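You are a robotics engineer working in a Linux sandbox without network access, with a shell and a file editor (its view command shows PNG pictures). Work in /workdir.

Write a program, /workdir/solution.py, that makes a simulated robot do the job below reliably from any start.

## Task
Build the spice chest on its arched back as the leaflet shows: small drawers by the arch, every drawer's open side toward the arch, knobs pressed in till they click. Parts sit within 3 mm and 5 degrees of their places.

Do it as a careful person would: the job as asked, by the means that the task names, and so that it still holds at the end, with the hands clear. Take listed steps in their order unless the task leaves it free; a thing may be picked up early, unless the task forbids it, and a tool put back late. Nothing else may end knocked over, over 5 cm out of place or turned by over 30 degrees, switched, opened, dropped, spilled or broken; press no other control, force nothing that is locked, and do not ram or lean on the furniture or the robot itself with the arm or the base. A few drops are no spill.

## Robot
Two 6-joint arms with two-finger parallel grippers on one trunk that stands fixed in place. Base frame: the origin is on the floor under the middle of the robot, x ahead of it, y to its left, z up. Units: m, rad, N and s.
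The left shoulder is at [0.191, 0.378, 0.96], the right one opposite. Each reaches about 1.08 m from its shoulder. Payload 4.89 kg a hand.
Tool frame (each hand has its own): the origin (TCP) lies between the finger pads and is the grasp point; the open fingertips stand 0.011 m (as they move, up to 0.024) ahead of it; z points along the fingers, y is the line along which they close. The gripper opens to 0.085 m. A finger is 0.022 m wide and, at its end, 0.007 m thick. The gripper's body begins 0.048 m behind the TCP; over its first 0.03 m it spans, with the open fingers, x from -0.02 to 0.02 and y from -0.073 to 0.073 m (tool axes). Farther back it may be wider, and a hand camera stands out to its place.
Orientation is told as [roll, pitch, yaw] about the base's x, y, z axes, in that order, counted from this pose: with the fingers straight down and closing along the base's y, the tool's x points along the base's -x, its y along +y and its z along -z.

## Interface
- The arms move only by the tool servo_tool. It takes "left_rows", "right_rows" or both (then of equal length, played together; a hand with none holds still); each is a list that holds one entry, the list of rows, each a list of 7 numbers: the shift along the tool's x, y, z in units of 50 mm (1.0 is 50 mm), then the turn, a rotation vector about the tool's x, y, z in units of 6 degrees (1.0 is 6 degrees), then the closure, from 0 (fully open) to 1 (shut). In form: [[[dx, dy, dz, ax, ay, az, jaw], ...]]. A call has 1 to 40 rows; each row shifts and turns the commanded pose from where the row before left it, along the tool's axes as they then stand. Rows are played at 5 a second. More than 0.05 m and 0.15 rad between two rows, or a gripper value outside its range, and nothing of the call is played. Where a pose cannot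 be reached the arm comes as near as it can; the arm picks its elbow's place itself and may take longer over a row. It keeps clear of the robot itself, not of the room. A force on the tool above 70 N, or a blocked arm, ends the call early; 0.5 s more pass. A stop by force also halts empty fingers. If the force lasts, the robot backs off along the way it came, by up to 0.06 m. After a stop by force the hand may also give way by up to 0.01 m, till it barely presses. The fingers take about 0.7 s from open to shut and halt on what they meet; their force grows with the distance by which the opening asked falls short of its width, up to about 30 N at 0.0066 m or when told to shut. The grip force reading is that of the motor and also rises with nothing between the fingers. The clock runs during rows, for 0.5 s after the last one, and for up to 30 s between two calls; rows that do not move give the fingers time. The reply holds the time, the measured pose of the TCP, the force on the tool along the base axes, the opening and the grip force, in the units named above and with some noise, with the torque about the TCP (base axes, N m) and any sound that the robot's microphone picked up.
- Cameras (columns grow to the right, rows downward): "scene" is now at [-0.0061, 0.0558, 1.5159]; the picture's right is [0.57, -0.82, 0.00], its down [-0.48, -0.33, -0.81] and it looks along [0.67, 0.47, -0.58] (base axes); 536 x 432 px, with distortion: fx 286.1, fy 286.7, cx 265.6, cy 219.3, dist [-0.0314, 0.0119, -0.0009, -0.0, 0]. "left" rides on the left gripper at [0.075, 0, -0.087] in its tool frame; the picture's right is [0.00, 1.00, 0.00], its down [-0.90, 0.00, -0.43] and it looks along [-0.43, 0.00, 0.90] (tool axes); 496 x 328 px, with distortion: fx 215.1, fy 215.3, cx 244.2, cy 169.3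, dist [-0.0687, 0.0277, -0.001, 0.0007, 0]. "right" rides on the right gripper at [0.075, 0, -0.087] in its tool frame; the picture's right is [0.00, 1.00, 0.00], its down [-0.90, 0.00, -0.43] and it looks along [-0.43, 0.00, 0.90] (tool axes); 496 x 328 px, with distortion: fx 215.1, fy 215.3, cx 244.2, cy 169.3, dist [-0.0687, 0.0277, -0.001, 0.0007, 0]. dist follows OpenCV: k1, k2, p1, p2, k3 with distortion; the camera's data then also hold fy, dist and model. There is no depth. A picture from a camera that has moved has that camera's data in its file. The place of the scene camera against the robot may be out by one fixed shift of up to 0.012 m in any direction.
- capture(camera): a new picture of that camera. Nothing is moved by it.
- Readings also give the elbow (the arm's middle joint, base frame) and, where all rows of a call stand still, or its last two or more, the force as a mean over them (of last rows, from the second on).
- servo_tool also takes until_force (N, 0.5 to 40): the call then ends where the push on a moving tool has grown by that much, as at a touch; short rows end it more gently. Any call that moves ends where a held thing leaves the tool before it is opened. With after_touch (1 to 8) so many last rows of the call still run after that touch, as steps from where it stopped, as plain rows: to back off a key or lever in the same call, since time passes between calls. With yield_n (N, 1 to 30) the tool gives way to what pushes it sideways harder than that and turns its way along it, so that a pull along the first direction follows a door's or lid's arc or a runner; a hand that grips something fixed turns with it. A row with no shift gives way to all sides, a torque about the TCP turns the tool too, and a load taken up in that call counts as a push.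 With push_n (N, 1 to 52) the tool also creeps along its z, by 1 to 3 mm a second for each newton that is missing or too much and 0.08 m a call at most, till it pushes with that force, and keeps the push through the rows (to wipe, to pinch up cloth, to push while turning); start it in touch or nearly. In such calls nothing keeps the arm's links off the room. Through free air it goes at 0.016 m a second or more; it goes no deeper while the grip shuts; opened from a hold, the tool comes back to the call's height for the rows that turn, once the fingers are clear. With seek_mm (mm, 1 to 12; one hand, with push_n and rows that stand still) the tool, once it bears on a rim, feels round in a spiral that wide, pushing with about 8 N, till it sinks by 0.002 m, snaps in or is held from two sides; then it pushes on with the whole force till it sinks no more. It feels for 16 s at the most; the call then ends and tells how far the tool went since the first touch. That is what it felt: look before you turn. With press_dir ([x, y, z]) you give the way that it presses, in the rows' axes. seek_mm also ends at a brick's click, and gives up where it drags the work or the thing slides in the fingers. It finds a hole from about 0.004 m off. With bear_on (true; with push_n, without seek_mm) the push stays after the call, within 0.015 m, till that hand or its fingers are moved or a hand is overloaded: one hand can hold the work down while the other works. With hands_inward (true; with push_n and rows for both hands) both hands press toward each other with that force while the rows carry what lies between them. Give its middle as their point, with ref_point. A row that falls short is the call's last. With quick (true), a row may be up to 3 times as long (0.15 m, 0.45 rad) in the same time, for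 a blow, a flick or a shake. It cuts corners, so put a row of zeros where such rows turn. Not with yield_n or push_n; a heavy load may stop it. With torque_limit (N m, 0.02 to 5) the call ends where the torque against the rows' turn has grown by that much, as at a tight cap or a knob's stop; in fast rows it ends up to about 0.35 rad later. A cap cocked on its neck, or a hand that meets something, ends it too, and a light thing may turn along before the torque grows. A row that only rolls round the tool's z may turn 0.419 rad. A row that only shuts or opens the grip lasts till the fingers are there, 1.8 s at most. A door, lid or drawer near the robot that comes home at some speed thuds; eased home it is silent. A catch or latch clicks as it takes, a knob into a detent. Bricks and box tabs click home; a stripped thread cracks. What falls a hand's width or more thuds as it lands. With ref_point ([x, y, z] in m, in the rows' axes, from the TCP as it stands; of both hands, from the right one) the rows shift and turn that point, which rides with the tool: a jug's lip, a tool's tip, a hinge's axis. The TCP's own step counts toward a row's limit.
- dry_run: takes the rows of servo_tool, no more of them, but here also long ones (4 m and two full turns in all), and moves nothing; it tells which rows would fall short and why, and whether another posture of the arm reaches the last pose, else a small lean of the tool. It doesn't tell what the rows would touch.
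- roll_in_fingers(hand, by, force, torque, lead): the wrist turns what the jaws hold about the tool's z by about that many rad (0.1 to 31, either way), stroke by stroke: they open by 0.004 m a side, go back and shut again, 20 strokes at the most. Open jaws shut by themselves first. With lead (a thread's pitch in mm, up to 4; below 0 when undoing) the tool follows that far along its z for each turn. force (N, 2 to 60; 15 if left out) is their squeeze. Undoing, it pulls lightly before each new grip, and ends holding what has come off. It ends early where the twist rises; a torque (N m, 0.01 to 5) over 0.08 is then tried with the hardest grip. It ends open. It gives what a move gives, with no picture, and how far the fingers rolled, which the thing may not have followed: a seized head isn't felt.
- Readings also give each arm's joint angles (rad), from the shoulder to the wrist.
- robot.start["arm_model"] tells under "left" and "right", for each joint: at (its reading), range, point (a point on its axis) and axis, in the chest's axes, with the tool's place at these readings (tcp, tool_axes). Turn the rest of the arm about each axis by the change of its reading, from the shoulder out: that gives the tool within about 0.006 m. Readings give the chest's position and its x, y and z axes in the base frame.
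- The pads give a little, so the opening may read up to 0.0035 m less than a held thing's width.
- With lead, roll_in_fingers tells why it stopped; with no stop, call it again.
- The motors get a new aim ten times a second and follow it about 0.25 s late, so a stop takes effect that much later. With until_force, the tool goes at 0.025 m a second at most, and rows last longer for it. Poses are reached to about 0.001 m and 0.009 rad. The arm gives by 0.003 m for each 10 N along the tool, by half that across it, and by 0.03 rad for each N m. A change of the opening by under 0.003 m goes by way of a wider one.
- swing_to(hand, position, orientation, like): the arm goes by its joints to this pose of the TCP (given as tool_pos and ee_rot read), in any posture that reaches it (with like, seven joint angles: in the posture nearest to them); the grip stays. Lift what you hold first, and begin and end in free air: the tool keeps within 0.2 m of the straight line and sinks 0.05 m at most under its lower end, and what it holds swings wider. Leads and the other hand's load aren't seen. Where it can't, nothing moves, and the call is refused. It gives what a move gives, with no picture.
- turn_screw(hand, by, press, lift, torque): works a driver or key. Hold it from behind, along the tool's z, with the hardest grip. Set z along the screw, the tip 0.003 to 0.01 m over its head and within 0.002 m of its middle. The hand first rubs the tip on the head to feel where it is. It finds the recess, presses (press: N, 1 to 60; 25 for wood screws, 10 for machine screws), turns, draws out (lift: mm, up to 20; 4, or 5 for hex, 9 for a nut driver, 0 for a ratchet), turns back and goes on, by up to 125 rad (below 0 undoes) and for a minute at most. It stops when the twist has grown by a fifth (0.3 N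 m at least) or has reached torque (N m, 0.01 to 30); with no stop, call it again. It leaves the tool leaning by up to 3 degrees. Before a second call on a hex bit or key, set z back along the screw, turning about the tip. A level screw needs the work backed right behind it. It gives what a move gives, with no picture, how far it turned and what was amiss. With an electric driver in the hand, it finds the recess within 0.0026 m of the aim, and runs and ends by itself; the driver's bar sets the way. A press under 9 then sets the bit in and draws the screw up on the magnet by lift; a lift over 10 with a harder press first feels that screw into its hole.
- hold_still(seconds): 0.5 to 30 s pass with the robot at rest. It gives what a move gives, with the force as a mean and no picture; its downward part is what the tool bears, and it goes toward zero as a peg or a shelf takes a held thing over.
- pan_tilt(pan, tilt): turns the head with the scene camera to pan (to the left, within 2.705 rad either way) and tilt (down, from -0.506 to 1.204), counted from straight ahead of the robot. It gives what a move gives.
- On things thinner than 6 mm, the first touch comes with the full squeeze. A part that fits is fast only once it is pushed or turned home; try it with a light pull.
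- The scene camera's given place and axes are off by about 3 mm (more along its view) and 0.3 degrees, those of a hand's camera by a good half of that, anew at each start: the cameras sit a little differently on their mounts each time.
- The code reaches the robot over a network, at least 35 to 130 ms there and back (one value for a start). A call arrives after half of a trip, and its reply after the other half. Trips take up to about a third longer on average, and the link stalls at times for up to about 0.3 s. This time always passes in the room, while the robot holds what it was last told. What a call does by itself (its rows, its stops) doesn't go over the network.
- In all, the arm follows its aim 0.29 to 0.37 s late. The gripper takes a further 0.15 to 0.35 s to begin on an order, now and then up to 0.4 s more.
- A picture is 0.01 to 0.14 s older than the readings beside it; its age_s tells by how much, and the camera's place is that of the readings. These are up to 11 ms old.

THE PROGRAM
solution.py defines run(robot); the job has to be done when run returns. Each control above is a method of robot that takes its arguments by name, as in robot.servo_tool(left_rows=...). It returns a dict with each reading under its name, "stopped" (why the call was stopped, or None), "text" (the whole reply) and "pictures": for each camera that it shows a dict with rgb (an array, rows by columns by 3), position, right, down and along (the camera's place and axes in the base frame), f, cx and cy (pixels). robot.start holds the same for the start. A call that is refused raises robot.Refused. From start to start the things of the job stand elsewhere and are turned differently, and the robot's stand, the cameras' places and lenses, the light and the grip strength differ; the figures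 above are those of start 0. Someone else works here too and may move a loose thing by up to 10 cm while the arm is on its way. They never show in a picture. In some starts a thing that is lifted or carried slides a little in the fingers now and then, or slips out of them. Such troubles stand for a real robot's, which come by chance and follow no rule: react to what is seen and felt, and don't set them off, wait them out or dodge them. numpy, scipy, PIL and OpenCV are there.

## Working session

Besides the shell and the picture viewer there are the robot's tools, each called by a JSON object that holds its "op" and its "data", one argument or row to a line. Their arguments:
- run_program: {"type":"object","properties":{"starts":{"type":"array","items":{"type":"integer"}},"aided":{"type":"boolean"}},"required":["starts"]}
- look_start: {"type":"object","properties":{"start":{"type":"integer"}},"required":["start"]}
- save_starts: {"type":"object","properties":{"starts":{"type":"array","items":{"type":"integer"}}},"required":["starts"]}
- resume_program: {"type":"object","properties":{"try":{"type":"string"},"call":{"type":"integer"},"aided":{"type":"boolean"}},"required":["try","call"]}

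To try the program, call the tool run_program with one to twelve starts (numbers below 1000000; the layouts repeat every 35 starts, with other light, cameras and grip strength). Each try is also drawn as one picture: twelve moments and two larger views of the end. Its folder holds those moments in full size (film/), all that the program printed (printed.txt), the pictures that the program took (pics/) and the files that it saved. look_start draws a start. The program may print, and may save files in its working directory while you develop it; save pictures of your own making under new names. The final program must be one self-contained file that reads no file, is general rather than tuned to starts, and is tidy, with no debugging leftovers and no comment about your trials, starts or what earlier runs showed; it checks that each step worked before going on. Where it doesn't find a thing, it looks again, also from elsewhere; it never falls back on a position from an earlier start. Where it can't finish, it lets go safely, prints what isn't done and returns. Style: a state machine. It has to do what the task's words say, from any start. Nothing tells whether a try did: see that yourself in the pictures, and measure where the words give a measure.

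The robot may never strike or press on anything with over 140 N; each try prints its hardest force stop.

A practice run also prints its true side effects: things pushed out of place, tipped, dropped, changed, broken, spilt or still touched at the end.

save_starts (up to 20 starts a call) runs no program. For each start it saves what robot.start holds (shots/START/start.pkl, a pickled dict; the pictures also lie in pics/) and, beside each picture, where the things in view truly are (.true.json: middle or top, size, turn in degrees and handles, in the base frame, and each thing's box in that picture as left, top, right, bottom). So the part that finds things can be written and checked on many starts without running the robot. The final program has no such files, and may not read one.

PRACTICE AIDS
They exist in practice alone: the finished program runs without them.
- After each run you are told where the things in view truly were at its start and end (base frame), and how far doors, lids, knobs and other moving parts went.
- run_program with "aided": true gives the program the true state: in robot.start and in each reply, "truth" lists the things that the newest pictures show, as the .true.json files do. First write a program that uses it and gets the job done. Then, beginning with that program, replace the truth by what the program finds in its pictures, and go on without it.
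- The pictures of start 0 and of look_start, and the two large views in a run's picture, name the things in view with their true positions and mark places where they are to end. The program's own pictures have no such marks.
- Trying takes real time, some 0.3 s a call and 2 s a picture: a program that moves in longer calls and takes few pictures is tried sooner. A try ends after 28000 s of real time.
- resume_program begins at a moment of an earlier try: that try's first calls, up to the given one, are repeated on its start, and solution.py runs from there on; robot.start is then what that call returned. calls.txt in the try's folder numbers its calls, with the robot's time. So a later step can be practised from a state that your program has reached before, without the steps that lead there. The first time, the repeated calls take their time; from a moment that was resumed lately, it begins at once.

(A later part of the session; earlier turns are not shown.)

```bash
cd /workdir && cat dev/src/70*
```

```text
# --------------------------------------------------------------------------------------
# Finding the parts.
# --------------------------------------------------------------------------------------

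FAMILIES = ((BACK,), (PLAIN, GROOVED, SHELF), (SIDE,), (DIVIDER,), (WIDE,), (SMALL,), (BLOCK,), (KNOB,))
LOOK_ALIKE = {SIDE: (0, np.pi), GROOVED: (0, np.pi), SHELF: (0, np.pi), SMALL: (0, QUARTER)}
STANDING_KNOB = pose((0, 0, 15 * MM))
SUNK_KNOB = pose((0, 0, 15 * MM - STEM_LENGTH))
LYING_KNOB = pose((0, 0, 8 * MM), turn(X * np.radians(76)))  # with its stem toward +y
UPTURNED_KNOB = pose((0, 0, 15 * MM), turn(X * np.pi))
SURE, FOUND, LOST = 0.75, 0.6, 0.4  # shares of support
CERTAIN = 5  # evidence, in edge samples
SEATED = 2 * MM  # a part that seems to stand no higher than this is home


class Plane:
    """A level square of the room, as the pictures show it from above."""

    def __init__(self, centre, radius, z, cell=2 * MM):
        ticks = np.arange(-radius, radius, cell, dtype=np.float32)
        x, y = np.meshgrid(float(centre[0]) + ticks, float(centre[1]) + ticks)
        self.points, self.cell, self.z = np.stack([x, y, np.full_like(x, z)], -1), cell, z

    def seen(self, view):
        """Each cell's pixel, and how much this picture counts there."""
        uv = view.project(self.points).astype(np.float32)
        return uv, (sample(view.free, uv) > 0.99) / norm(self.points - view.eye).astype(np.float32) ** 2

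    def vacant(self, boxes):
        """1 where none of the boxes stands at this height."""
        mask = np.ones(self.points.shape[:2], np.uint8)
        for points in (corners([box]) for box in boxes):
            if points[:, 2].max() > self.z - 8 * MM:
                cells = (points[:, :2] - self.points[0, 0, :2]) / self.cell
                cv2.fillConvexPoly(mask, cv2.convexHull(cells.round().astype(np.int32)), 0)
        return mask


def match_outline(shape, views, centre, radius, z, count, taken):
    """The likeliest poses of an upright part whose frame is at height z, by its upper rim."""
    edges = shape.edges[shape.edges[:, 2, 2] > 0.9]
    rim, outward = edges[:, 0], edges[:, 4]
    extent = norm(rim[:, :2]).max()
    plane = Plane(centre, radius + extent + 0.01, z + rim[0, 2])
    angles = np.arange(8, dtype=np.float32) * np.float32(np.pi / 8)
    edge, wood, seen = 0, 0, 0.2
    for view in views:
        uv, weight = plane.seen(view)
        image = cv2.GaussianBlur(np.log(sample(view.rgb, uv) + 20), (0, 0), 0.6)
        gx, gy = cv2.Sobel(image, -1, 1, 0), cv2.Sobel(image, -1, 0, 1)
        straight, slanted = (gx * gx - gy * gy).sum(2), 2 * (gx * gy).sum(2)
        lines = (np.sqrt(np.maximum(straight * np.cos(2 * a) + slanted * np.sin(2 * a), 0)) for a in angles)
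        edge = edge + np.stack([cv2.dilate(ramp(line, 0.3, 1.2), np.ones((2, 2))) for line in lines]) * weight
        wood, seen = wood + sample(view.maps[shape.material], uv) * weight, seen + weight
    edge, wood = (edge / seen).reshape(8, -1), wood / seen * plane.vacant(taken)
    near = norm(plane.points[..., :2] - centre[:2]) < radius
    start, wood = np.flatnonzero((cv2.dilate(wood, np.ones((7, 7))) > 0.5) & near), wood.ravel()
    order = np.argsort(np.arange(len(rim)) * 0.618 % 1)[:72]
    found = []
    for yaw in np.arange(0, 2 * np.pi if shape is BACK else np.pi, min(0.1, 4 * MM / extent)):
        points, normals = rim @ turn(UP * yaw).T, outward @ turn(UP * yaw).T
        on, inside = (np.round(p[:, :2] / plane.cell).astype(int) @ (1, len(near))
                      for p in (points, points - 4 * MM * normals))
        bins = np.round(np.arctan2(normals[:, 1], normals[:, 0]) / angles[1]).astype(int) % 8
        cells, score = start, np.zeros(len(start))
        for batch, keep in zip(np.split(order, (14, 30)), (1500, 300, 25)):
            score = score + sum(edge[bins[i], cells + on[i]] * wood[cells + inside[i]] for i in batch)
            best = np.argsort(-score)[:keep]
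            cells, score = cells[best], score[best]
        found += [(s / len(order), cell, yaw) for s, cell in zip(score, cells)]
    poses = []
    for score, cell, yaw in sorted(found, reverse=True):
        x, y, _ = plane.points.reshape(-1, 3)[cell]
        if score < 0.2 or len(poses) == count:
            break
        if all(norm(T[:2, 3] - (x, y)) > 0.02 for T in poses):
            poses.append(flat_pose(x, y, z, yaw))
    return poses


def match_heads(views, centre, radius, z, count, taken):
    """Round walnut patches at height z: each one's middle, and the way that it tails off."""
    plane = Plane(centre, radius, z)
    wood, seen = 0, 0.2
    for view in views:
        uv, weight = plane.seen(view)
        wood, seen = wood + sample(view.maps["walnut"], uv) * weight, seen + weight
    wood = (wood / seen) ** 2
    blob = (cv2.GaussianBlur(wood, (0, 0), 2.5) - cv2.GaussianBlur(wood, (0, 0), 8)) * plane.vacant(taken)
    peaks = np.argwhere((blob == cv2.dilate(blob, np.ones((11, 11)))) & (blob > 0.22))
    peaks = peaks[np.any([~hidden(view.eye, plane.points[tuple(peaks.T)], taken) for view in views], 0)]
    angles = np.arange(36) * np.pi / 18
    spokes = np.arange(6, 11)[:, None, None] * np.column_stack([np.cos(angles), np.sin(angles)])
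    for row, column in sorted(peaks, key=lambda peak: -blob[tuple(peak)])[:count]:
        tail = sample(wood, spokes + (column, row)).sum(0)
        yield plane.points[row, column], angles[(tail + np.roll(tail, 1) + np.roll(tail, -1)).argmax()]


def knob_guesses(bench, views, centre, radius, count):
    """Poses in which a knob may stand or lie, on the table or on top of something."""
    taken = bench.others()
    solid = boxes_of(part for part in bench.parts if part.shape is not KNOB) + bench.rack
    floors = {0, 2 * BLOCK.half[2]} | (set() if bench.unseen else {BACK_THICKNESS, RACK_HEIGHT, BACK_THICKNESS + DEPTH})
    for floor, rest in itertools.product(floors, (STANDING_KNOB, SUNK_KNOB, LYING_KNOB, UPTURNED_KNOB)):
        if floor < 0.02 and rest is SUNK_KNOB:
            continue
        head = apply(rest, UP * KNOB_HEAD)
        for point, tail in match_heads(views, centre, radius, bench.z + floor + head[2], count, taken):
            borne = hidden(point, [point - UP * (head[2] + 4 * MM)], solid)[0]
            if borne or not floor or (rest is SUNK_KNOB and bench.missing[BLOCK]):
                yield flat_pose(*point[:2], bench.z + floor, tail - QUARTER) @ shifted(rest, -head * (1, 1, 0))


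def guesses(bench, shape, views, centre, radius, count):
    """Poses in which a part of this shape may be, each with how far it may be off."""
    if shape is KNOB:
        return [(T, on_bench()) for T in knob_guesses(bench, views, centre, radius, count)]
    height = BACK_THICKNESS if shape is BACK else shape.half[2] + RACK_FLOOR * (shape in BOARDS)
    found = [(T, on_bench()) for T in match_outline(shape, views, centre, radius, bench.z + height, count, bench.others())]
    if shape in BOARDS + DRAWERS and not bench.unseen:
        found += [(T, anyhow()) for T in match_box(shape, views, centre, radius, bench.z, 2 * count, bench.parts)]
    return found


def closest(views, point, count=4):
    """The views that show this point best."""
    def cost(view):
        shown = sample(view.free, view.project(point + 0.03 * SIGNS)).mean()
        return norm(view.eye - point) / (shown + 0.05)

    return sorted(views, key=cost)[:count]


def best_spin(shape, T, spread, views, blockers):
    """A part of this shape near T, turned the way that fits best, and its support."""
    rated = []
    for spin in LOOK_ALIKE.get(shape, (0,)):
        part = Part(shape, spun(T if T[2, 2] > 0 or shape is KNOB else T @ FLIPS[2], spin))
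        fit({part: spread}, views, blockers=blockers, reaches=(3, 1.5))
        rated.append((part, support(part, views, blockers)))
    return max(rated, key=lambda pair: pair[1].score)


def identify(bench, views, centre, radius):
    """Adds to the bench the missing parts that the views show near the centre."""
    for family in FAMILIES:
        shapes = [shape for shape in family for _ in range(bench.missing[shape])]
        if not shapes:
            continue
        rated, blockers = [], bench.others() + bench.rack
        for T, spread in guesses(bench, shapes[0], closest(views, centre), centre, radius, len(shapes) + 2):
            rough, near = Part(shapes[0], T), closest(views, T[:3, 3])
            fit({rough: spread}, near, blockers=blockers, reaches=(5, 2.5))
            if sum(sample(view.free, view.project(corners(rough.boxes))).mean() for view in near) > 1.7:
                kinds = {shape: best_spin(shape, rough.T, spread, near, blockers) for shape in set(shapes)}
                rated.append((*max(kinds.values(), key=lambda pair: pair[1].score), kinds))
        found = {}
        for part, seen, kinds in sorted(rated, key=lambda entry: -entry[1].score):
            if seen.share > FOUND and seen.score > 10 and not overlaps(part, bench.parts + list(found)):
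                found[part] = [kinds[shape] for shape in shapes]
        table = list(found.values())
        scores = np.reshape([[seen.score for _, seen in row] for row in table], (-1, len(shapes)))
        for row, column in zip(*linear_sum_assignment(-scores)):
            part = table[row][column][0]
            bench.add(part)
            orient(part, closest(views, part.p), bench.others(part) + bench.rack)


def overlaps(part, parts):
    for other in parts:
        allowed = 12 * MM if (part.shape is KNOB) != (other.shape is KNOB) else 7 * MM
        if clearance(part.boxes[:1], other.boxes[:1]) < -allowed:
            return True
    return False


def hollowness(drawer, side, view, blockers):
    """Evidence, from -1 to 1, that this long face is open: it is much darker within than at its rim."""
    half_x, half_y, _ = drawer.shape.half
    ticks = np.linspace(-1, 1, 9)
    rim = [(x * (half_x - 2 * MM), z * 25 * MM) for x in (-1, 1) for z in ticks]
    rim += [(x * (half_x - 3 * MM), 30 * MM) for x in ticks]
    within = [(x * (half_x - 9 * MM), z * MM) for x in ticks for z in (0, 9, 18)]
    levels = []
    for spots, percentile in ((rim, 60), (within, 30)):
        points = apply(drawer.T, [(x, side * half_y, z) for x, z in spots])
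        uv = view.project(points)
        shown = (sample(view.free, uv) > 0.99) & ~hidden(view.eye, points, blockers)
        if shown.sum() < 8:
            return 0.0
        levels.append(np.percentile(np.log(sample(view.rgb, uv)[shown, 1] + 6), percentile))
    sight = local(drawer.T, view.eye)
    weight = ramp(side * unit(sight)[1], 0.3, 0.7) * ramp(-norm(sight), -0.45, -0.25)
    return weight * np.clip((levels[0] - levels[1] - 0.25) / 0.15, -1, 1)


def orient(part, views, blockers):
    """Turns the part's frame the way round that its grooves, holes and open side show. Tells whether it did."""
    if part.shape not in WRONG_FLIPS:
        return False
    for i, flip in enumerate(FLIPS):
        trial = Part(part.shape, part.T @ flip)
        part.evidence[i] += support(trial, views, blockers).score
        if part.shape in DRAWERS:
            part.evidence[i] += 20 * sum(side * hollowness(trial, side, view, blockers)
                                         for view in views for side in (1, -1))
    if part.certainty >= 0:
        return False
    best = max(WRONG_FLIPS[part.shape], key=lambda i: part.evidence[i] + FLIPS[i][2, 2])
    part.T, part.evidence = part.T @ FLIPS[best], part.evidence[np.arange(4) ^ best]
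    return True


def review(bench, views):
    """Forgets the loose parts that the views show to be gone, and gives them."""
    gone = []
    for part in bench.loose(*BOARDS, *DRAWERS, BLOCK, KNOB):
        trial, blockers = Part(part.shape, part.T), bench.others(part) + bench.rack
        near = [view for view in closest(views, part.p) if norm(view.eye - part.p) < 0.42]
        if support(trial, near, blockers).count > 60:
            fit({trial: on_bench(3 * MM)}, near, blockers=blockers, reaches=(3, 1.5))
            if support(trial, near, blockers).share < LOST:
                bench.parts.remove(part)
                gone.append(part)
    return gone


def best_fit(part, poses, spread, views, blockers):
    """Fits the part from each of these poses; the first is kept unless another is clearly better."""
    best = None
    for T, reaches in [(poses[0], (2.5, 1.5))] + [(T, (7, 3.5, 1.5)) for T in poses]:
        trial = Part(part.shape, T)
        fit({trial: spread}, views, blockers=blockers, reaches=reaches)
        seen = support(trial, views, blockers)
        if best is None:
            best = seen.score + 3 + 0.02 * seen.count, seen, trial.T
            continue
        if seen.score > best[0]:
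            best = seen.score, seen, trial.T
        if best[1].share > SURE:
            break
    return best[1:]


def fit_in_hand(bench, part, views):
    """Fits a held part, which may have slid or swung between the pads. Gives its support."""
    arm = part.carrier
    slides = itertools.product((0, -0.012, 0.012), (0, 0.01), (0, -0.1, 0.1, -0.22, 0.22))
    poses = [arm.T @ pose((x, 0, z), turn(Y * pitch)) @ part.offset for x, z, pitch in slides]
    seen, T = best_fit(part, poses[:1] if part.shape is KNOB else poses, in_hand(arm), views, bench.others(part))
    if seen.share > LOST:
        part.T = T
    return seen


def fit_chest(bench, views, loose=None, reaches=(6, 3, 1.5, 1.5)):
    """Fits the chest as far as it is built, and these parts with it. Gives its support."""
    back, loose = bench.back, loose or {}
    back.T = flat_pose(*back.p[:2], bench.z + BACK_THICKNESS, heading(back.T[:3, 0]))
    fixed = [part for part in bench.built if part not in loose]
    fit({**loose, back: on_bench(4 * MM, 0.3 * MM, 0.001)}, views, fixed, bench.others(back, *fixed, *loose), reaches)
    shares, counts = np.array([support(part, views, bench.others(part)) for part in [back] + fixed]).T
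    return Support(shares @ counts / (counts.sum() + 1), counts.sum())


def find_chest(bench, views):
    """Fits the chest where it was, or wherever it has been moved to. Gives its support."""
    back, rated = bench.back, []
    for T in [back.T] + match_outline(BACK, views, back.p, 0.15, back.p[2], 3, []):
        back.T = T
        rated.append((fit_chest(bench, views), back.T))
    seen, back.T = max(rated, key=lambda pair: max(pair[0].share, LOST))
    return seen


def stands_proud(bench, part, place, views):
    """How far a part that was built in stands above its place, or None if it is not there."""
    home = min(place_poses(bench.back.T, place), key=lambda T: norm(rotvec(inv(T) @ part.T)))
    ends = part.shape.half * [(-1, 0, 1), (1, 0, 1)]
    poses = [shifted(home, UP * height) for height in np.arange(0, place.entry, 8 * MM)]
    if part.shape.half[0] > 0.05:
        poses += [home @ pose(UP * ends[1, 0] * abs(pitch), turn(Y * pitch)) for pitch in np.linspace(-0.42, 0.42, 8)]
    seen, T = best_fit(part, poses, on_bench(2 * MM, 2 * MM, 0.015), views, bench.others(part))
    off = local(home, apply(T, ends)) - ends
    if seen.share < 0.8 * LOST or norm(off.mean(0)[:2]) > 4 * MM or np.ptp(off[:, 2]) > 0.02:
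        return None
    high = off[:, 2].max()
    part.T = T if high > SEATED else home
    return high
```

```bash
cd /workdir && cat dev/src/80*
```

```text
# --------------------------------------------------------------------------------------
# Choosing grasps, free spots and the place of work.
# --------------------------------------------------------------------------------------

# T: the tool's pose in the part's frame; play: by how much the width may differ
Hold = namedtuple("Hold", "T width depth cost play")
Grip = namedtuple("Grip", "part arm hold")
SLACK = 18 * MM  # by which the fingers open wider than a part
STAND_OFF = 0.04  # from where a hand takes a last look at a part


def holds_about(pad, approach, closing, width, depth, tilts, cost=0.0, play=2 * MM):
    """Holds with the pads' middles at `pad` and the hand leaning about the line of closing."""
    holds = []
    for tilt, sign in itertools.product({*tilts, *(-t for t in tilts)}, (1, -1)):
        z = turn(closing * tilt) @ approach
        T = pose(pad + z * (depth / 2 - fingertip(width)), axes(z, sign * closing))
        holds.append(Hold(T, width, depth, cost + abs(tilt), play))
    return holds


@functools.lru_cache(maxsize=None)
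def building_holds(shape):
    """Holds from above, with which the part can go into its place."""
    if shape is KNOB:
        return [hold for a in np.arange(8) * np.pi / 8
                for depth, tilts in ((14 * MM, (0, 0.19, 0.38, 0.57)), (9 * MM, (0.8, 0.95, 1.1)))
                for hold in holds_about(UP * KNOB_HEAD, -UP, direction(a), 20.5 * MM, depth, tilts)]
    depth = 12 * MM if shape in DRAWERS else 28 * MM
    pad = UP * (DEPTH - depth) / 2
    return [hold for closing in ((Y, X) if shape is SMALL else (Y,))
            for hold in holds_about(pad, -UP, closing, 2 * shape.half @ closing, depth, np.arange(5) * 0.14)]


@functools.lru_cache(maxsize=None)
def any_holds(shape):
    """Holds from all sides, for a part that cannot be taken from above."""
    holds = list(building_holds(shape))
    if shape is KNOB:
        for a, (rest, height, tilts) in itertools.product(np.arange(8) * np.pi / 8, (
                (LYING_KNOB, 7 * MM, (0, 0.12)), (LYING_KNOB, 10 * MM, (0.2, 0.4)), (UPTURNED_KNOB, 21 * MM, (0.7, 0.9)))):
            width = 15 * MM if rest is UPTURNED_KNOB else (20 + 10 * np.sin(a)) * MM
            pad = np.array([0, -7 * MM * np.cos(a) ** 4 * (rest is LYING_KNOB), height])
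            for shift in (0, 6 * MM, -6 * MM):
                holds += [hold._replace(T=inv(rest) @ hold.T @ pose(X * shift)) for hold in holds_about(
                    pad, -UP, direction(a), width, 8 * MM, tilts, 30 * width + 100 * abs(shift), 8 * MM)]
        return holds
    for (closing, axis, along), sign in itertools.product(itertools.permutations(np.eye(3)), (1, -1)):
        width, through, span = 2 * shape.half @ closing, 2 * shape.half @ axis, max(0, shape.half @ along - 12 * MM)
        if width < OPEN - 0.01:
            shifts = np.linspace(-span, span, 1 + 2 * int(np.ceil(span / 0.03)))
            for depth, shift in itertools.product({min(through - 2 * MM, 18 * MM), min(through - 4 * MM, 10 * MM)}, shifts):
                pad = along * shift - sign * axis * (through - depth) / 2
                holds += holds_about(pad, sign * axis, closing, width, depth, (0, 0.3, 0.6), 0.5 + 3 * abs(shift) - 20 * depth)
    return holds


def opening(hold):
    return min(OPEN, hold.width + SLACK)


def backed_off(T, by):
    return T @ pose((0, 0, -by))


def release_height(shape, offset, width):
    """How far above home a part is let go: the fingers cannot follow a drawer into the chest."""
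    if shape not in DRAWERS:
        return 0.0
    return DEPTH / 2 + 2 * MM - local(offset, corners(hand_boxes(round(width, 3))))[:, 2].min()


def usable(bench, grip, T, rise=0.025):
    """Whether the hand can come and go with this grip on the part at T, and lift it by `rise`."""
    part, arm, hold = grip
    tool = T @ hold.T
    poses = [tool, backed_off(tool, hold.depth + 8 * MM), shifted(tool, UP * rise)]
    if not all(arm.reaches(at, 0.006) for at in poses):
        return False
    obstacles = bench.obstacles(arm, [part])
    return all(clearance(arm.boxes(at, width), obstacles, 0.01) > 1.2 * MM
               for at, width in zip([tool] + poses, (hold.width, opening(hold), opening(hold), hold.width)))


def awkwardness(bench, arm, tool):
    """Grows with a stretched arm, a wound-up wrist, and a hand that juts toward the far side."""
    spare, spin, _ = arm.posture(tool)
    outward = tool[:3, :3].T @ bench.frame[:3, 0]
    return 4 * max(0, 0.03 - spare) + 0.3 * max(0, abs(spin) - 2.5) + 0.03 * (outward[0] + abs(outward[1]))


def grips(bench, part, holds):
    """The grips with which the part can be taken as it lies, the easiest first."""
    def cost(grip):
        return grip.hold.cost + awkwardness(bench, grip.arm, part.T @ grip.hold.T) + 0.1 * norm(grip.arm.base - part.p)

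    downward = [hold for hold in holds if (part.T @ hold.T)[2, 2] < -0.1]
    options = [Grip(part, arm, hold) for arm in bench.rig.arms for hold in downward]
    return (grip for grip in sorted(options, key=cost) if usable(bench, grip, part.T))


def best_goal(bench, grip, goals, height=0.0, rise=0.025):
    """The easiest of the goals over which the part can be let go at this height, or None."""
    goals = sorted(goals, key=lambda T: awkwardness(bench, grip.arm, T @ grip.hold.T))
    return next((T for T in goals if usable(bench, grip, shifted(T, UP * height), rise)), None)


def goal_in_chest(bench, grip, place):
    """The pose in which the part can be put into its place with this grip, or None."""
    part, _, hold = grip
    height = release_height(part.shape, inv(hold.T), hold.width) + MM
    if abs(hold.T[0, 3]) > 0.03 or hold.T[2, 2] > -0.3 or hold.play > 3 * MM or height > 0.04:
        return None
    return best_goal(bench, grip, place_poses(bench.back.T, place), height, place.entry + 0.016 - height)


def goal_on_table(bench, grip, spots):
    """The pose in which the part can be left on the first of these spots that will do, or None."""
    heights = (0, 8 * MM) if grip.part.shape is KNOB else (0,)
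    goals = (best_goal(bench, grip, poses, height) for poses in spots for height in heights)
    return next((goal for goal in goals if goal is not None), None)


def swept(hold):
    """The room that a hand takes up as it comes to this hold, in the part's frame."""
    stages = ((0, hold.width), (0, opening(hold)), (hold.depth + STAND_OFF, opening(hold)))
    return [box for by, width in stages for box in moved_boxes(backed_off(hold.T, by), hand_boxes(round(width, 3)))]


def meeting_poses(bench, left, right):
    """Poses over the table for a part that the left and the right hand hold in these ways."""
    left, right = (backed_off(hold.T, 0.25)[:3, 3] for hold in (left, right))
    between = axes(-UP, Y) @ axes(1e-6 - left - right, left - right).T
    for height, x, pitch, roll, yaw in itertools.product(
            (0.17, 0.25), (-0.08, -0.14), (-0.5, 0, -1, -1.5), (0, 0.5, -0.5), (0, 0.5, -0.5)):
        yield bench.frame @ pose((x, 0, height), turn(UP * yaw) @ turn(X * roll) @ turn(Y * pitch) @ between)


def handover(bench, grip, place):
    """Where to hold the part up, and the grip with which the other hand takes it to its place; or None."""
    part, giver, hold = grip
    taken = swept(hold)
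    for other in sorted(building_holds(part.shape), key=lambda other: other.cost) if part.shape is not KNOB else ():
        onward = Grip(part, giver.other, other)
        if clearance(taken, swept(other), 0.01) < 6 * MM or goal_in_chest(bench, onward, place) is None:
            continue
        for T in meeting_poses(bench, *((hold, other) if giver is bench.rig.left else (other, hold))):
            if all(arm.reaches(backed_off(T @ own.T, by), 0.02) for _, arm, own in (grip, onward) for by in (0, 0.07)):
                a, b = (arm.boxes(T @ own.T, opening(own)) for _, arm, own in (grip, onward))
                if min(clearance(a[-LINKS:], b), clearance(a, b[-LINKS:]),
                       clearance(a + b + Part(part.shape, T).boxes, bench.obstacles(giver, [part]))) > 2 * ROOM:
                    return T, onward
    return None


def fingertips_over(bench, arm, point):
    """A free pose with the closed fingertips a little above the point, or None."""
    for lean, spin in itertools.product((0, 0.2, 0.4), (0, 0.8, -0.8, 1.6)):
        R = turn(UP * arm.bearing(point)) @ turn(-Y * lean) @ turn(UP * spin) @ FINGERS_DOWN
        over = shifted(backed_off(pose(point, R), fingertip(0)), UP * 0.015)
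        if arm.reaches(over) and clearance(arm.boxes(shifted(over, -UP * 0.008), 0), bench.obstacles(arm)) > 0:
            return over
    return None


def free_spots(bench, part, avoid=()):
    """Spots of the table with room for the part and a hand, the handiest first, each as its resting poses."""
    taken = bench.others(part) + bench.rack + list(avoid)
    size = np.array([part.shape.half[1], part.shape.half[0], 0.1])
    arm, spots, chosen = bench.nearest_arm(part.p), [], []
    for x, y in itertools.product(np.arange(-0.12, 0.2, 0.02), np.arange(-0.6, 0.5, 0.02)):
        T = bench.frame @ pose((x, y, 0))
        if bench.on_table(corners([(T, size)]), 0.04 if part.shape is KNOB else -0.02):
            room = clearance([(T, size)], taken, 0.07)
            if room > 0.02:
                spots.append((abs(norm(T[:3, 3] - arm.base) - 0.7) + 0.2 * norm(T[:3, 3] - part.p) - 5 * room, T))
    for _, T in sorted(spots, key=lambda spot: spot[0]):
        if len(chosen) < 6 and all(norm(T[:3, 3] - other[:3, 3]) > 0.05 for other in chosen):
            chosen.append(T)
    return [resting_poses(part.shape, spot) for spot in chosen]


def resting_poses(shape, spot):
    """Ways to leave a part on a spot from which it is easy to take again."""
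    if shape is KNOB:
        rests = [STANDING_KNOB] + [flat_pose(0, 0, 0, yaw - QUARTER) @ LYING_KNOB for yaw in (0, 0.6, -0.6)]
        return [spun(spot @ rest, roll) for rest in rests for roll in np.arange(16) * np.pi / 8]
    yaws = np.arange(4) * QUARTER if shape is SMALL else (QUARTER, -QUARTER)
    return [spot @ flat_pose(0, 0, shape.half[2], yaw) for yaw in yaws]


def shortfall(bench, back_pose):
    """By how much the arms fall short of building at ease on a back that lies here."""
    worst = 0.0
    for place in LEAFLET:
        over = pose(apply(back_pose, (place.x, place.y, DEPTH + place.entry + 0.02)), FINGERS_DOWN)
        wanted = 0.025 if place.shape in BOARDS else -0.025
        for arm in {bench.nearest_arm(part.p) for part in bench.loose(place.shape)}:
            worst = max(worst, wanted - arm.posture(over)[0])
    return worst


def work_place(bench):
    """Where the back should lie to be within reach, its way there, and the parts in that way."""
    back = bench.back
    fixed = bench.rack + boxes_of(bench.loose(*BOARDS, BLOCK))
    movable = bench.loose(*DRAWERS, KNOB)
    options = []
    for x, y in itertools.product(np.arange(-16, 4) * 0.015, np.arange(-10, 11) * 0.015):
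        shift = bench.frame[:3, :3] @ (x, y, 0)
        way = [Part(BACK, shifted(back.T, shift * t)).boxes[0] for t in (1, 0.75, 0.5, 0.25)]
        if (bench.on_table(corners(way[:1]), -0.03)
                and clearance(way, fixed) > min(0.008, clearance(back.boxes, fixed) - MM)):
            in_the_way = [part for part in movable if clearance(way[:1], part.boxes) < 0.022
                          or clearance(way, part.boxes) < min(0.006, clearance(back.boxes, part.boxes) - MM)]
            cramped = max(0, 0.035 - clearance(way[:1], fixed))
            cost = 20 * (shortfall(bench, shifted(back.T, shift)) + cramped) + 0.4 * len(in_the_way) + norm(shift)
            options.append((cost + 0.1 * shift.any(), shifted(back.T, shift), way, in_the_way))
    return min(options, key=lambda option: option[0])[1:]
```

```bash
cd /workdir && head -c 29000 dev/src/90*
```

```text
# --------------------------------------------------------------------------------------
# The job, as a state machine: each state is a method that returns the next state.
# --------------------------------------------------------------------------------------

USUAL_TABLE_HEIGHT = 0.74
# Where to look, from the middle of the kit, and for what first.
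SURVEY = {(-0.03, 0.25): BOARDS, (-0.12, 0.25): BOARDS, (0.07, 0.25): BOARDS,
          (-0.05, -0.2): DRAWERS, (-0.05, -0.4): DRAWERS,
          (0.12, -0.2): (KNOB,), (0.12, -0.38): (KNOB,), (0, 0): (BACK,), (0.13, -0.05): (), (0, -0.56): (),
          (-0.13, -0.05): (), (0, 0.42): ()}
PROBES = np.array([(0, 0), (0, 0.8), (0, -0.8), (0.9, 0), (-0.9, 0), (1, 1.5), (-1, -1.5), (-1, 1.5), (1, -1.5)]) * MM
TROUBLES_PER_GRIP, TROUBLES_PER_PART, TROUBLES_IN_ALL = 3, 10, 40


class Assembly:
    def __init__(self, robot):
        self.rig = Rig(robot)
        self.bench = Bench(self.rig)
        self.done = {}  # the part that was put in each place
        self.unclicked = set()  # knobs that are in their holes but were not heard to click
        self.proud = None  # the place whose part is not down yet
        self.lost = []  # parts to be looked for, where they last were
        self.grip = None  # the grip that is to be taken next
        self.held = None  # the grip that is in force
        self.goal = None  # where the held part goes next
        self.seat = None  # the pose that it is to have in the chest's frame
        self.spots = []  # where it may be put down
        self.within_reach = self.in_doubt = self.given_up = False
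        self.troubles, self.troubles_with_grip = Counter(), 0

    @property
    def place(self):
        return next((place for place in LEAFLET if place not in self.done), None)

    @property
    def askew(self):
        """By how much to look from another side than at the last attempt."""
        return (0, 0.4, -0.4)[self.troubles[self.place] % 3]

    def run(self):
        state = self.locate
        while state:
            try:
                state = state()
            except (Trouble, self.rig.robot.Refused) as trouble:
                print(f"{state.__name__}: {trouble}")
                state = self.after_trouble(state)
        self.report()

    def after_trouble(self, state):
        """The state that follows a step that did not work out."""
        if state == self.withdraw:
            return None
        if self.given_up:
            return self.withdraw
        self.count_trouble()
        return self.recover if len(self.bench.outline) else self.locate

    def count_trouble(self):
        self.troubles[self.place] += 1
        self.troubles_with_grip += 1
        if self.troubles[self.place] > TROUBLES_PER_PART or sum(self.troubles.values()) > TROUBLES_IN_ALL:
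            self.given_up = True

    def report(self):
        left = Counter(place.shape.name for place in LEAFLET if place not in self.done or place is self.proud)
        if left:
            print("Not done: " + ", ".join(f"{count} x {name}" for name, count in left.items()))
        else:
            print("Not done: the last check of the chest." if self.in_doubt else "The spice chest is built.")

    # ---- Looking round ---------------------------------------------------------------

    def locate(self):
        """Finds the kit with the head's camera, then the back and the table's height."""
        bench, attempt = self.bench, sum(self.troubles.values())
        if attempt:
            self.rig.readings = self.rig.robot.pan_tilt(pan=(0, 0.7, -0.7)[(attempt - 1) % 3], tilt=0.7)
        scene = self.rig.view()
        plane = Plane((0, 0), 1.1, USUAL_TABLE_HEIGHT + 0.02, 0.005)
        uv, weight = plane.seen(scene)
        cherry = cv2.GaussianBlur(sample(scene.maps["cherry"], uv) * (weight > 0), (0, 0), 30)
        if cherry.max() < 0.04:
            raise Trouble("the kit is not in sight")
        centre = plane.points.reshape(-1, 3)[cherry.argmax()].astype(float)
        bench.frame = flat_pose(*centre[:2], USUAL_TABLE_HEIGHT, heading(centre))
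        bench.unseen = [(bench.frame, np.array([0.25, 1.0, 0.1]))]
        views = [scene]
        for arm, aside in zip(self.rig.arms, (0.0, -0.16)):
            target = apply(bench.frame, (0, aside, 0))
            views += bench.look(arm, target, 0.42, [arm.bearing(target)], 0.95, arm.other.boxes())
        for height in (0, -0.02, 0.02, -0.04, 0.04, -0.06, 0.06):
            bench.frame = at_height(bench.frame, USUAL_TABLE_HEIGHT + height)
            for T, _ in guesses(bench, BACK, views, centre, 0.33, 2):
                back = Part(BACK, T)
                fit({back: on_bench(lift=0.01)}, views[1:], reaches=(8, 5, 3, 1.5), calibrate=self.rig.arms)
                if support(back, views[1:]).share > 0.7:
                    bench.add(back)
                    return self.calibrate
                for arm in self.rig.arms:
                    arm.mount = np.eye(4)
        raise Trouble("the back is not in sight")

    def calibrate(self):
        """Looks at the back from many sides, to learn how the cameras sit on the hands."""
        bench, back = self.bench, self.bench.back
        views = []
        for arm in self.rig.arms:
            bearing = arm.bearing(back.p)
            nearer = back.p - direction(bearing) * max(0, norm(back.p - arm.base) - 0.83)
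            for target, azimuth, elevation in ((nearer, -1.5, 1.3), (back.p, -0.7, 0.7), (back.p, 0.7, 0.7),
                                               (nearer, 1.5, 1.3)):
                views += bench.look(arm, target, 0.28, [bearing + azimuth], elevation)
            bench.park(arm)
            arm.mount = np.eye(4)
        fit({back: on_bench(lift=0.01, tilt=0.001)}, views, reaches=(8, 5, 3, 1.5, 1.5), calibrate=self.rig.arms)
        if support(back, views).share < FOUND:
            self.bench = Bench(self.rig)
            raise Trouble("the back did not keep still")
        frame = flat_pose(*back.p[:2], back.p[2] - BACK_THICKNESS, heading(back.p))
        bench.frame = frame @ pose(X * local(frame, bench.frame[:3, 3])[0])
        return self.survey

    def survey(self):
        """Looks over the table, one stretch after another, till the parts needed now are found."""
        bench, views = self.bench, []
        needed = {BACK, self.place.shape, *(part.shape for part in self.lost), *(BOARDS + DRAWERS if bench.unseen else ())}
        points = {**{tuple(local(bench.frame, part.p)[:2]): (part.shape,) for part in self.lost}, **SURVEY}
        last_seen = local(bench.frame, self.lost[0].p)[:2] if self.lost else None
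        while points and needed & set(bench.missing):
            if self.lost:
                point = min(points, key=lambda point: norm(point - last_seen))
            else:
                point = max(points, key=lambda point: bool(needed & set(bench.missing) & set(points[point])))
            del points[point]
            target = apply(bench.frame, (*point, 0.04))
            fresh = bench.look_round(target, 0.3 if bench.unseen else 0.25, self.askew)
            if fresh:
                views += fresh
                self.lost += review(bench, fresh)
                identify(bench, views, target, 0.22)
            if not bench.rack:
                self.note_rack()
        bench.unseen = []
        if not bench.back or not bench.loose(self.place.shape):
            raise Trouble(f"the {(self.place.shape if bench.back else BACK).name} is not to be found")
        self.lost = []
        return self.choose

    def note_rack(self):
        """The rack lies under the boards, and square to the table."""
        bench = self.bench
        boards = bench.loose(*BOARDS)
        if len(boards) < 6:
            return
        across = np.median([part.T[:3, 1] * np.sign(part.T[:3, 1] @ bench.frame[:3, 0]) for part in boards], 0)
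        middle = np.median([part.p for part in boards], 0)
        frame = flat_pose(*middle[:2], bench.z, heading(across))
        depths = local(frame, [part.p for part in boards])[:, 0]
        frame = frame @ pose(X * (depths.min() + depths.max()) / 2)
        bench.rack = [(frame, np.array([max(0.14, np.ptp(depths) / 2 + 0.025), 0.08, RACK_HEIGHT]))]
        bench.outline = np.vstack([bench.outline, corners(bench.rack)])
        bench.frame = frame @ pose(Y * local(frame, bench.frame[:3, 3])[1])

    def forget(self, part):
        """Takes a part off the bench, to be looked for anew."""
        part.ride(None)
        self.bench.parts.remove(part)
        self.lost.append(part)
        if part.shape is BACK:
            self.within_reach = False

    # ---- Deciding what comes next ----------------------------------------------------

    def choose(self):
        """Sees to what is most pressing; the leaflet's next step comes last."""
        bench = self.bench
        if self.in_doubt and not self.given_up:
            return self.inspect
        if self.held:
            return self.dispatch
        if self.place is None or self.given_up:
            return self.withdraw
        if self.lost or bench.unseen or not bench.back or not bench.loose(self.place.shape):
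            return self.survey
        return self.select if self.within_reach else self.make_room

    def select(self):
        """Picks out the next part and a grip: one to build with, else one to hand it over or lay it anew."""
        bench, place = self.bench, self.place
        parts = sorted(bench.loose(place.shape), key=lambda part: local(bench.frame, part.p)[0])
        chest = bench.back.boxes + boxes_of(bench.built)
        parts = [part for part in parts if clearance(part.boxes, chest) < 3 * MM] or parts
        spots = functools.lru_cache(maxsize=None)(lambda part: free_spots(bench, part))
        plans = ((building_holds, lambda grip: goal_in_chest(bench, grip, place)),
                 (any_holds, lambda grip: handover(bench, grip, place)),
                 (any_holds, lambda grip: goal_on_table(bench, grip, spots(grip.part))))
        for plan, part in itertools.product(plans, parts):
            holds, onward = plan
            for grip in grips(bench, part, holds(part.shape)):
                if onward(grip) is not None:
                    self.grip, self.spots = grip, [[part.T]] * (plan is not plans[-1]) + spots(part)
                    return self.pick
        self.forget(parts[0])
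        raise Trouble(f"there is no way to grip the {place.shape.name}")

    def dispatch(self):
        """Sends the held part to its place if this grip allows it, else to the other hand or to the table."""
        bench, grip, place = self.bench, self.held, self.place
        wanted = self.within_reach and place.shape is grip.part.shape and not self.given_up
        if wanted and self.troubles_with_grip < TROUBLES_PER_GRIP:
            goal = goal_in_chest(bench, grip, place)
            if goal is not None:
                self.seat = inv(bench.back.T) @ goal
                return self.carry
            meeting = handover(bench, grip, place)
            if meeting:
                self.goal, self.grip = meeting
                return self.hand_over
        self.goal = goal_on_table(bench, grip, self.spots)
        if self.goal is None:
            self.troubles_with_grip = 0
            raise Trouble(f"there is no room to put the {grip.part.shape.name} down")
        return self.set_down

    def make_room(self):
        """Clears the way along which the back is to be drawn within reach."""
        bench, back = self.bench, self.bench.back
        self.goal, way, in_the_way = work_place(bench)
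        for part in in_the_way:
            self.spots = free_spots(bench, part, way)
            for self.grip in grips(bench, part, any_holds(part.shape)):
                if goal_on_table(bench, self.grip, self.spots) is not None:
                    return self.pick
        if in_the_way:
            self.forget(in_the_way[0])
            raise Trouble(f"the {in_the_way[0].shape.name} is in the way and cannot be put aside")
        if norm(self.goal[:3, 3] - back.p) < 0.02:
            self.within_reach = True
            return self.choose
        depth = DOWEL_HEIGHT - 3 * MM
        holds = [hold for x in (-DOWEL_X, DOWEL_X) for hold in holds_about(
            np.array([x, 0, DOWEL_HEIGHT - depth / 2]), -UP, Y, 2 * DOWEL_Y + 6 * MM, depth, (0, 0.12, 0.24))]
        for self.grip in grips(bench, back, holds):
            if usable(bench, self.grip, self.goal):
                return self.draw_near
        self.forget(back)
        raise Trouble("the back is out of reach")

    def draw_near(self):
        """Slides the back over the table by two of its dowels."""
        back, arm, _ = self.grip
        self.grasp()
        stopped = arm.move(at_height(self.goal @ inv(back.offset), arm.T[2, 3]), step=0.012)
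        self.let_go()
        if stopped:
            self.forget(back)
            raise Trouble("the back did not come along")
        return self.choose

    # ---- Taking and leaving a part ---------------------------------------------------

    def grasp(self):
        """Takes a last look at the part and closes the hand on it."""
        part, arm, hold = self.grip
        arm.set_jaw(max(opening(hold), 0.05))
        self.bench.go(arm, arm.within_reach(backed_off(part.T @ hold.T, hold.depth + STAND_OFF)), rest=1)
        try:
            self.last_look()
            self.close_in()
        except Trouble:
            if not part.carrier:
                self.forget(part)
            raise
        part.ride(arm)
        closing = part.offset[:3, :3] @ hold.T[:3, 1]
        part.offset = turned_about(part.offset, np.zeros(3), swing(closing, Y))
        part.offset[1, 3] = inv(hold.T)[1, 3]
        self.held, self.troubles_with_grip = Grip(part, arm, hold._replace(width=arm.width)), 0

    def last_look(self):
        bench, (part, arm, _) = self.bench, self.grip
        if part.carrier:
            seen = fit_in_hand(bench, part, self.rig.views())
        else:
            views, blockers = [self.rig.view(arm)], bench.others(part) + bench.rack
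            seen, part.T = best_fit(part, [part.T], on_bench(4 * MM, 0.5 * MM), views, blockers)
        if seen.share < LOST + 0.1 and seen.count > 20:
            raise Trouble(f"the {part.shape.name} is no longer where it was")

    def close_in(self):
        part, arm, hold = self.grip
        tool = part.T @ hold.T
        arm.set_jaw(opening(hold))
        arm.move(backed_off(tool, hold.depth + 8 * MM), step=0.015)
        if arm.move(tool, step=0.005, until_force=8) and norm(arm.T[:3, 3] - tool[:3, 3]) > 2 * MM:
            raise Trouble(f"the fingers met something on their way to the {part.shape.name}")
        arm.settle(tool, within=1.1 * MM, tries=2)
        arm.grip(0)
        if abs(arm.width + 0.5 * MM - hold.width) > hold.play + 0.5 * MM:
            raise Trouble(f"the fingers did not close on the {part.shape.name}")

    @property
    def slipped(self):
        return self.held.arm.width < 0.6 * self.held.hold.width

    def check_grip(self):
        if self.slipped:
            raise Trouble(f"the {self.held.part.shape.name} slipped from the fingers")

    def let_go(self):
        grip, self.held = self.held, None
        grip.part.ride(None)
        self.back_away(grip.arm, grip.hold.depth + 8 * MM)

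    def back_away(self, arm, by):
        """Opens the fingers a little and draws the hand back, and upward too if the other one is clear."""
        arm.grip(min(OPEN, arm.width + 0.7 * SLACK))
        clear = arm.within_reach(backed_off(arm.T, by), 0.003)
        above = arm.within_reach(shifted(clear, UP * 0.025))
        if clearance(arm.boxes(above), self.bench.body(arm.other, arm.other.T)) < 5 * MM:
            above = arm.within_reach(backed_off(clear, 0.025))
        arm.move(clear, above, step=0.012)

    def pick(self):
        arm = self.grip.arm
        self.grasp()
        arm.move(shifted(arm.T, UP * 0.025), step=0.008)
        self.check_grip()
        return self.dispatch

    def hand_over(self):
        """Holds the part up for the other hand, which takes it as it is to be built in."""
        part, giver, hold = self.held
        self.bench.go(giver, self.goal @ inv(part.offset), rest=1)
        self.check_grip()
        self.grasp()
        self.back_away(giver, hold.depth + 0.02)
        self.check_grip()
        self.bench.park(giver)
        return self.dispatch

    def set_down(self):
        """Leaves the held part on its spot, and looks how it came to lie."""
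        part, arm, _ = self.held
        self.bench.go(arm, shifted(self.goal @ inv(part.offset), UP * 0.025))
        self.check_grip()
        arm.move(shifted(self.goal @ inv(part.offset), -UP * 4 * MM), step=0.002, until_force=3)
        self.let_go()
        self.forget(part)
        self.count_trouble()
        return self.choose

    # ---- Building a part in ----------------------------------------------------------

    @property
    def home(self):
        """Where the held part belongs now; a knob goes where its drawer's hole was seen."""
        T = self.bench.back.T @ self.seat
        return shifted(T, (self.drawer_below.p - T[:3, 3]) * (1, 1, 0)) if self.drawer_below else T

    @property
    def drawer_below(self):
        return self.done[LEAFLET[LEAFLET.index(self.place) - len(DRAWER_PLACES)]] if self.place.shape is KNOB else None

    @property
    def height(self):
        return self.held.part.p[2] - self.home[2, 3]

    def tool_at(self, height, aside=(0, 0)):
        """The tool's pose that has the held part this high over its place."""
        return self.home @ pose((*aside, height)) @ inv(self.held.part.offset)

    def lower_to(self, height, step, force):
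        """Lowers the held part till it is this high or bears with this force. Tells why it stopped, or None."""
        arm = self.held.arm
        stopped = arm.move(shifted(arm.T, UP * (height - self.height)), step=step, until_force=force)
        self.check_grip()
        return stopped

    def carry(self):
        """Brings the part over its place."""
        self.bench.go(self.held.arm, self.tool_at(self.place.entry + 0.016))
        self.check_grip()
        self.rig.heard = ""
        return self.align

    def align(self):
        """Looks at the part and its place from two sides, and makes sure that it is the right way round."""
        bench, (part, arm, _) = self.bench, self.held
        facing = heading(arm.T[:3, 1] if part.shape is KNOB else self.home[:3, 1])
        askew = 0.6 if part.shape is KNOB else 0.5 * (part.shape is SMALL and abs(part.offset[1, 0]) > 0.5)
        azimuths = [facing + side + sign * (askew + self.askew) for side in (0, np.pi) for sign in (1, -1)]
        sight = dict(arm=arm.other, target=part.p - UP * (part.shape.half[2] - 5 * MM),
                     distance=0.17 + 0.5 * part.shape.half[0], elevation=0.35 if part.shape is KNOB else 0.55,
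                     avoid=arm.boxes(self.tool_at(0), OPEN))
        T = bench.vantage(azimuths=azimuths, **sight)
        if T is None:
            raise Trouble("the other hand finds no view of the place")
        views = bench.look(azimuths=heading((T @ CAMERA)[:3, 2]) + np.array([1.3, -1.3]), **sight)
        bench.go(arm.other, T, rest=1)
        views += self.rig.views()
        self.measure(views)
        if orient(part, views, bench.others(part)):
            return self.recover
        if part.certainty < CERTAIN:
            raise Trouble(f"it is not clear which way round the {part.shape.name} is")
        return self.enter

    def measure(self, views):
        """Sees how the held part sits in the fingers, and where the chest lies."""
        bench, (part, arm, _) = self.bench, self.held
        self.check_grip()
        if fit_chest(bench, views, reaches=(6, 3, 1.5)).share < LOST + 0.1:
            self.in_doubt = True
            raise Trouble("the chest is not as it was")
        if fit_in_hand(bench, part, views).share < LOST:
            raise Trouble(f"the {part.shape.name} is not to be seen in the fingers")
        loose = {self.drawer_below: on_bench(0.4 * MM, 0.1 * MM, 0.001)} if self.drawer_below else {}
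        fit_chest(bench, views, {part: in_hand(arm), **loose}, (2, 1.5))

    def enter(self):
        """Feels for the opening with a light touch, a little aside each time that it meets a rim."""
        (part, arm, _), entry = self.held, self.place.entry
        feet = part.shape.half * [(-1, 0, -1), (1, 0, -1)]
        for aside in PROBES:
            arm.move(self.tool_at(entry + 3 * MM, aside), step=0.006)
            arm.settle(self.tool_at(entry + 3 * MM, aside), apply(part.offset, feet))
            self.lower_to(entry - 8 * MM, MM, self.place.touch)
            sunk = max(0, entry - self.height)
            if sunk > 5 * MM and part.shape.half[0] > 0.05:
                self.measure(self.rig.views())  # one end may rest on a rim while the other swings down
            if sunk > 5 * MM and np.ptp(apply(part.T, feet)[:, 2]) < 6 * MM:
                return self.slide_home
            arm.move(shifted(arm.T, UP * (2 * sunk + 4 * MM)), step=0.002, rest=1)
            if part.shape is not KNOB:
                self.measure(self.rig.views())
        self.in_doubt = True
        raise Trouble(f"the {part.shape.name} does not find its way in")

    def slide_home(self):
        """Slides the part down as far as it goes with a light push, and lets go of it."""
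        part, _, hold = self.held
        last = release_height(part.shape, part.offset, hold.width)
        for more in (1, 2.5):
            self.lower_to(last or -2 * MM, 2 * MM, self.place.touch + more)
            if self.height < last + 5 * MM:
                break
        if not last and self.height < 6 * MM:
            self.lower_to(-5 * MM, MM, 15 if part.shape is KNOB else 7)
        self.in_doubt = abs(self.height - last) > 4 * MM
        self.let_go()
        self.note_built(part)
        return self.check

    def note_built(self, part):
        part.ride(self.bench.back)
        self.done[self.place] = part
        if part.shape is KNOB and not any(sound in self.rig.heard for sound in ("snap", "click")):
            self.unclicked.add(part)

    def check(self):
        """Sees whether the part sits in its place."""
        bench, (place, part) = self.bench, list(self.done.items())[-1]
        views = self.rig.views()
        fit_chest(bench, views, {part: on_bench(MM)})
        high = stands_proud(bench, part, place, views)
        if high is None or high > SEATED or self.unclicked or self.place is None:
            self.in_doubt = True
        return self.choose

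    def inspect(self):
        """Looks the whole chest over, and sees to any part that is not home."""
        bench, before = self.bench, self.bench.back.p
        views = bench.look_round(before + UP * (DEPTH + 0.01), 0.25, self.askew)
        if not views or find_chest(bench, views).share < LOST:
            raise Trouble("the chest is not to be seen")
        if not self.done and norm(bench.back.p - before) > 0.02:
            self.within_reach = False
        self.proud = None
        for place, part in list(self.done.items()):
            high = stands_proud(bench, part, place, views)
            if high is None:
                del self.done[place]
                self.unclicked.discard(part)
                self.forget(part)
                self.count_trouble()
            elif (high > SEATED or part in self.unclicked) and not self.proud:
                self.proud = place
        self.in_doubt = self.proud is not None
        return self.press if self.proud else self.choose

    def press(self):
        """Pushes a part down with the closed fingertips, at its higher end."""
        bench, part = self.bench, self.done[self.proud]
        along = np.sign(part.T[2, 0]) * max(0, part.shape.half[0] - 0.028)
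        point = apply(part.T, (along, 0, part.shape.half[2]))
        arm = bench.free_arm(point)
        over = fingertips_over(bench, arm, point)
        if over is None:
            raise Trouble(f"the {part.shape.name} cannot be reached to press it")
        arm.grip(0)
        bench.go(arm, over)
        way = part.offset[2, 3] - self.proud.z + 0.03
        if arm.move(shifted(over, -UP * way), step=0.002, until_force=25 if part.shape is KNOB else 12):
            self.unclicked.discard(part)
        arm.move(over, step=0.01)
        self.back_away(arm, 0.01)
        self.count_trouble()
        return self.choose

    # ---- Troubles and the end --------------------------------------------------------

    def recover(self):
        """Gets the hands clear, and takes stock of what they still hold."""
        bench = self.bench
        if self.held and self.slipped:
            part, self.held = self.held.part, None
            place = self.place
            if part.shape is place.shape and norm(local(bench.back.T, part.p)[:2] - (place.x, place.y)) < 0.01:
                self.note_built(part)
                self.in_doubt = True
            else:
                self.forget(part)
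        for arm in self.rig.arms:
            close = clearance(arm.boxes(), bench.obstacles(arm) + boxes_of(self.lost)) < ROOM
            if close and not bench.carried_by(arm):
                self.back_away(arm, 0.03)
        if self.held:
            part, arm, hold = self.held
            self.held = Grip(part, arm, hold._replace(T=inv(part.offset)))
            lifted = [arm.within_reach(shifted(arm.T, UP * lift), 0.003) for lift in np.arange(0, 0.1, 0.01)]
            arm.move(max(lifted, key=lambda T: clearance(bench.body(arm, T), bench.obstacles(arm), ROOM)), step=0.003)
        return self.choose

    def withdraw(self):
        """Leaves what is still held on whatever lies below it, and takes the hands clear."""
        if self.held:
            arm = self.held.arm
            arm.move(at_height(arm.T, self.bench.z), step=0.004, until_force=4)
            self.let_go()
        self.bench.park(*self.rig.arms, *self.rig.arms)
        return None


def run(robot):
    cv2.setNumThreads(1)
    Assembly(robot).run()
```

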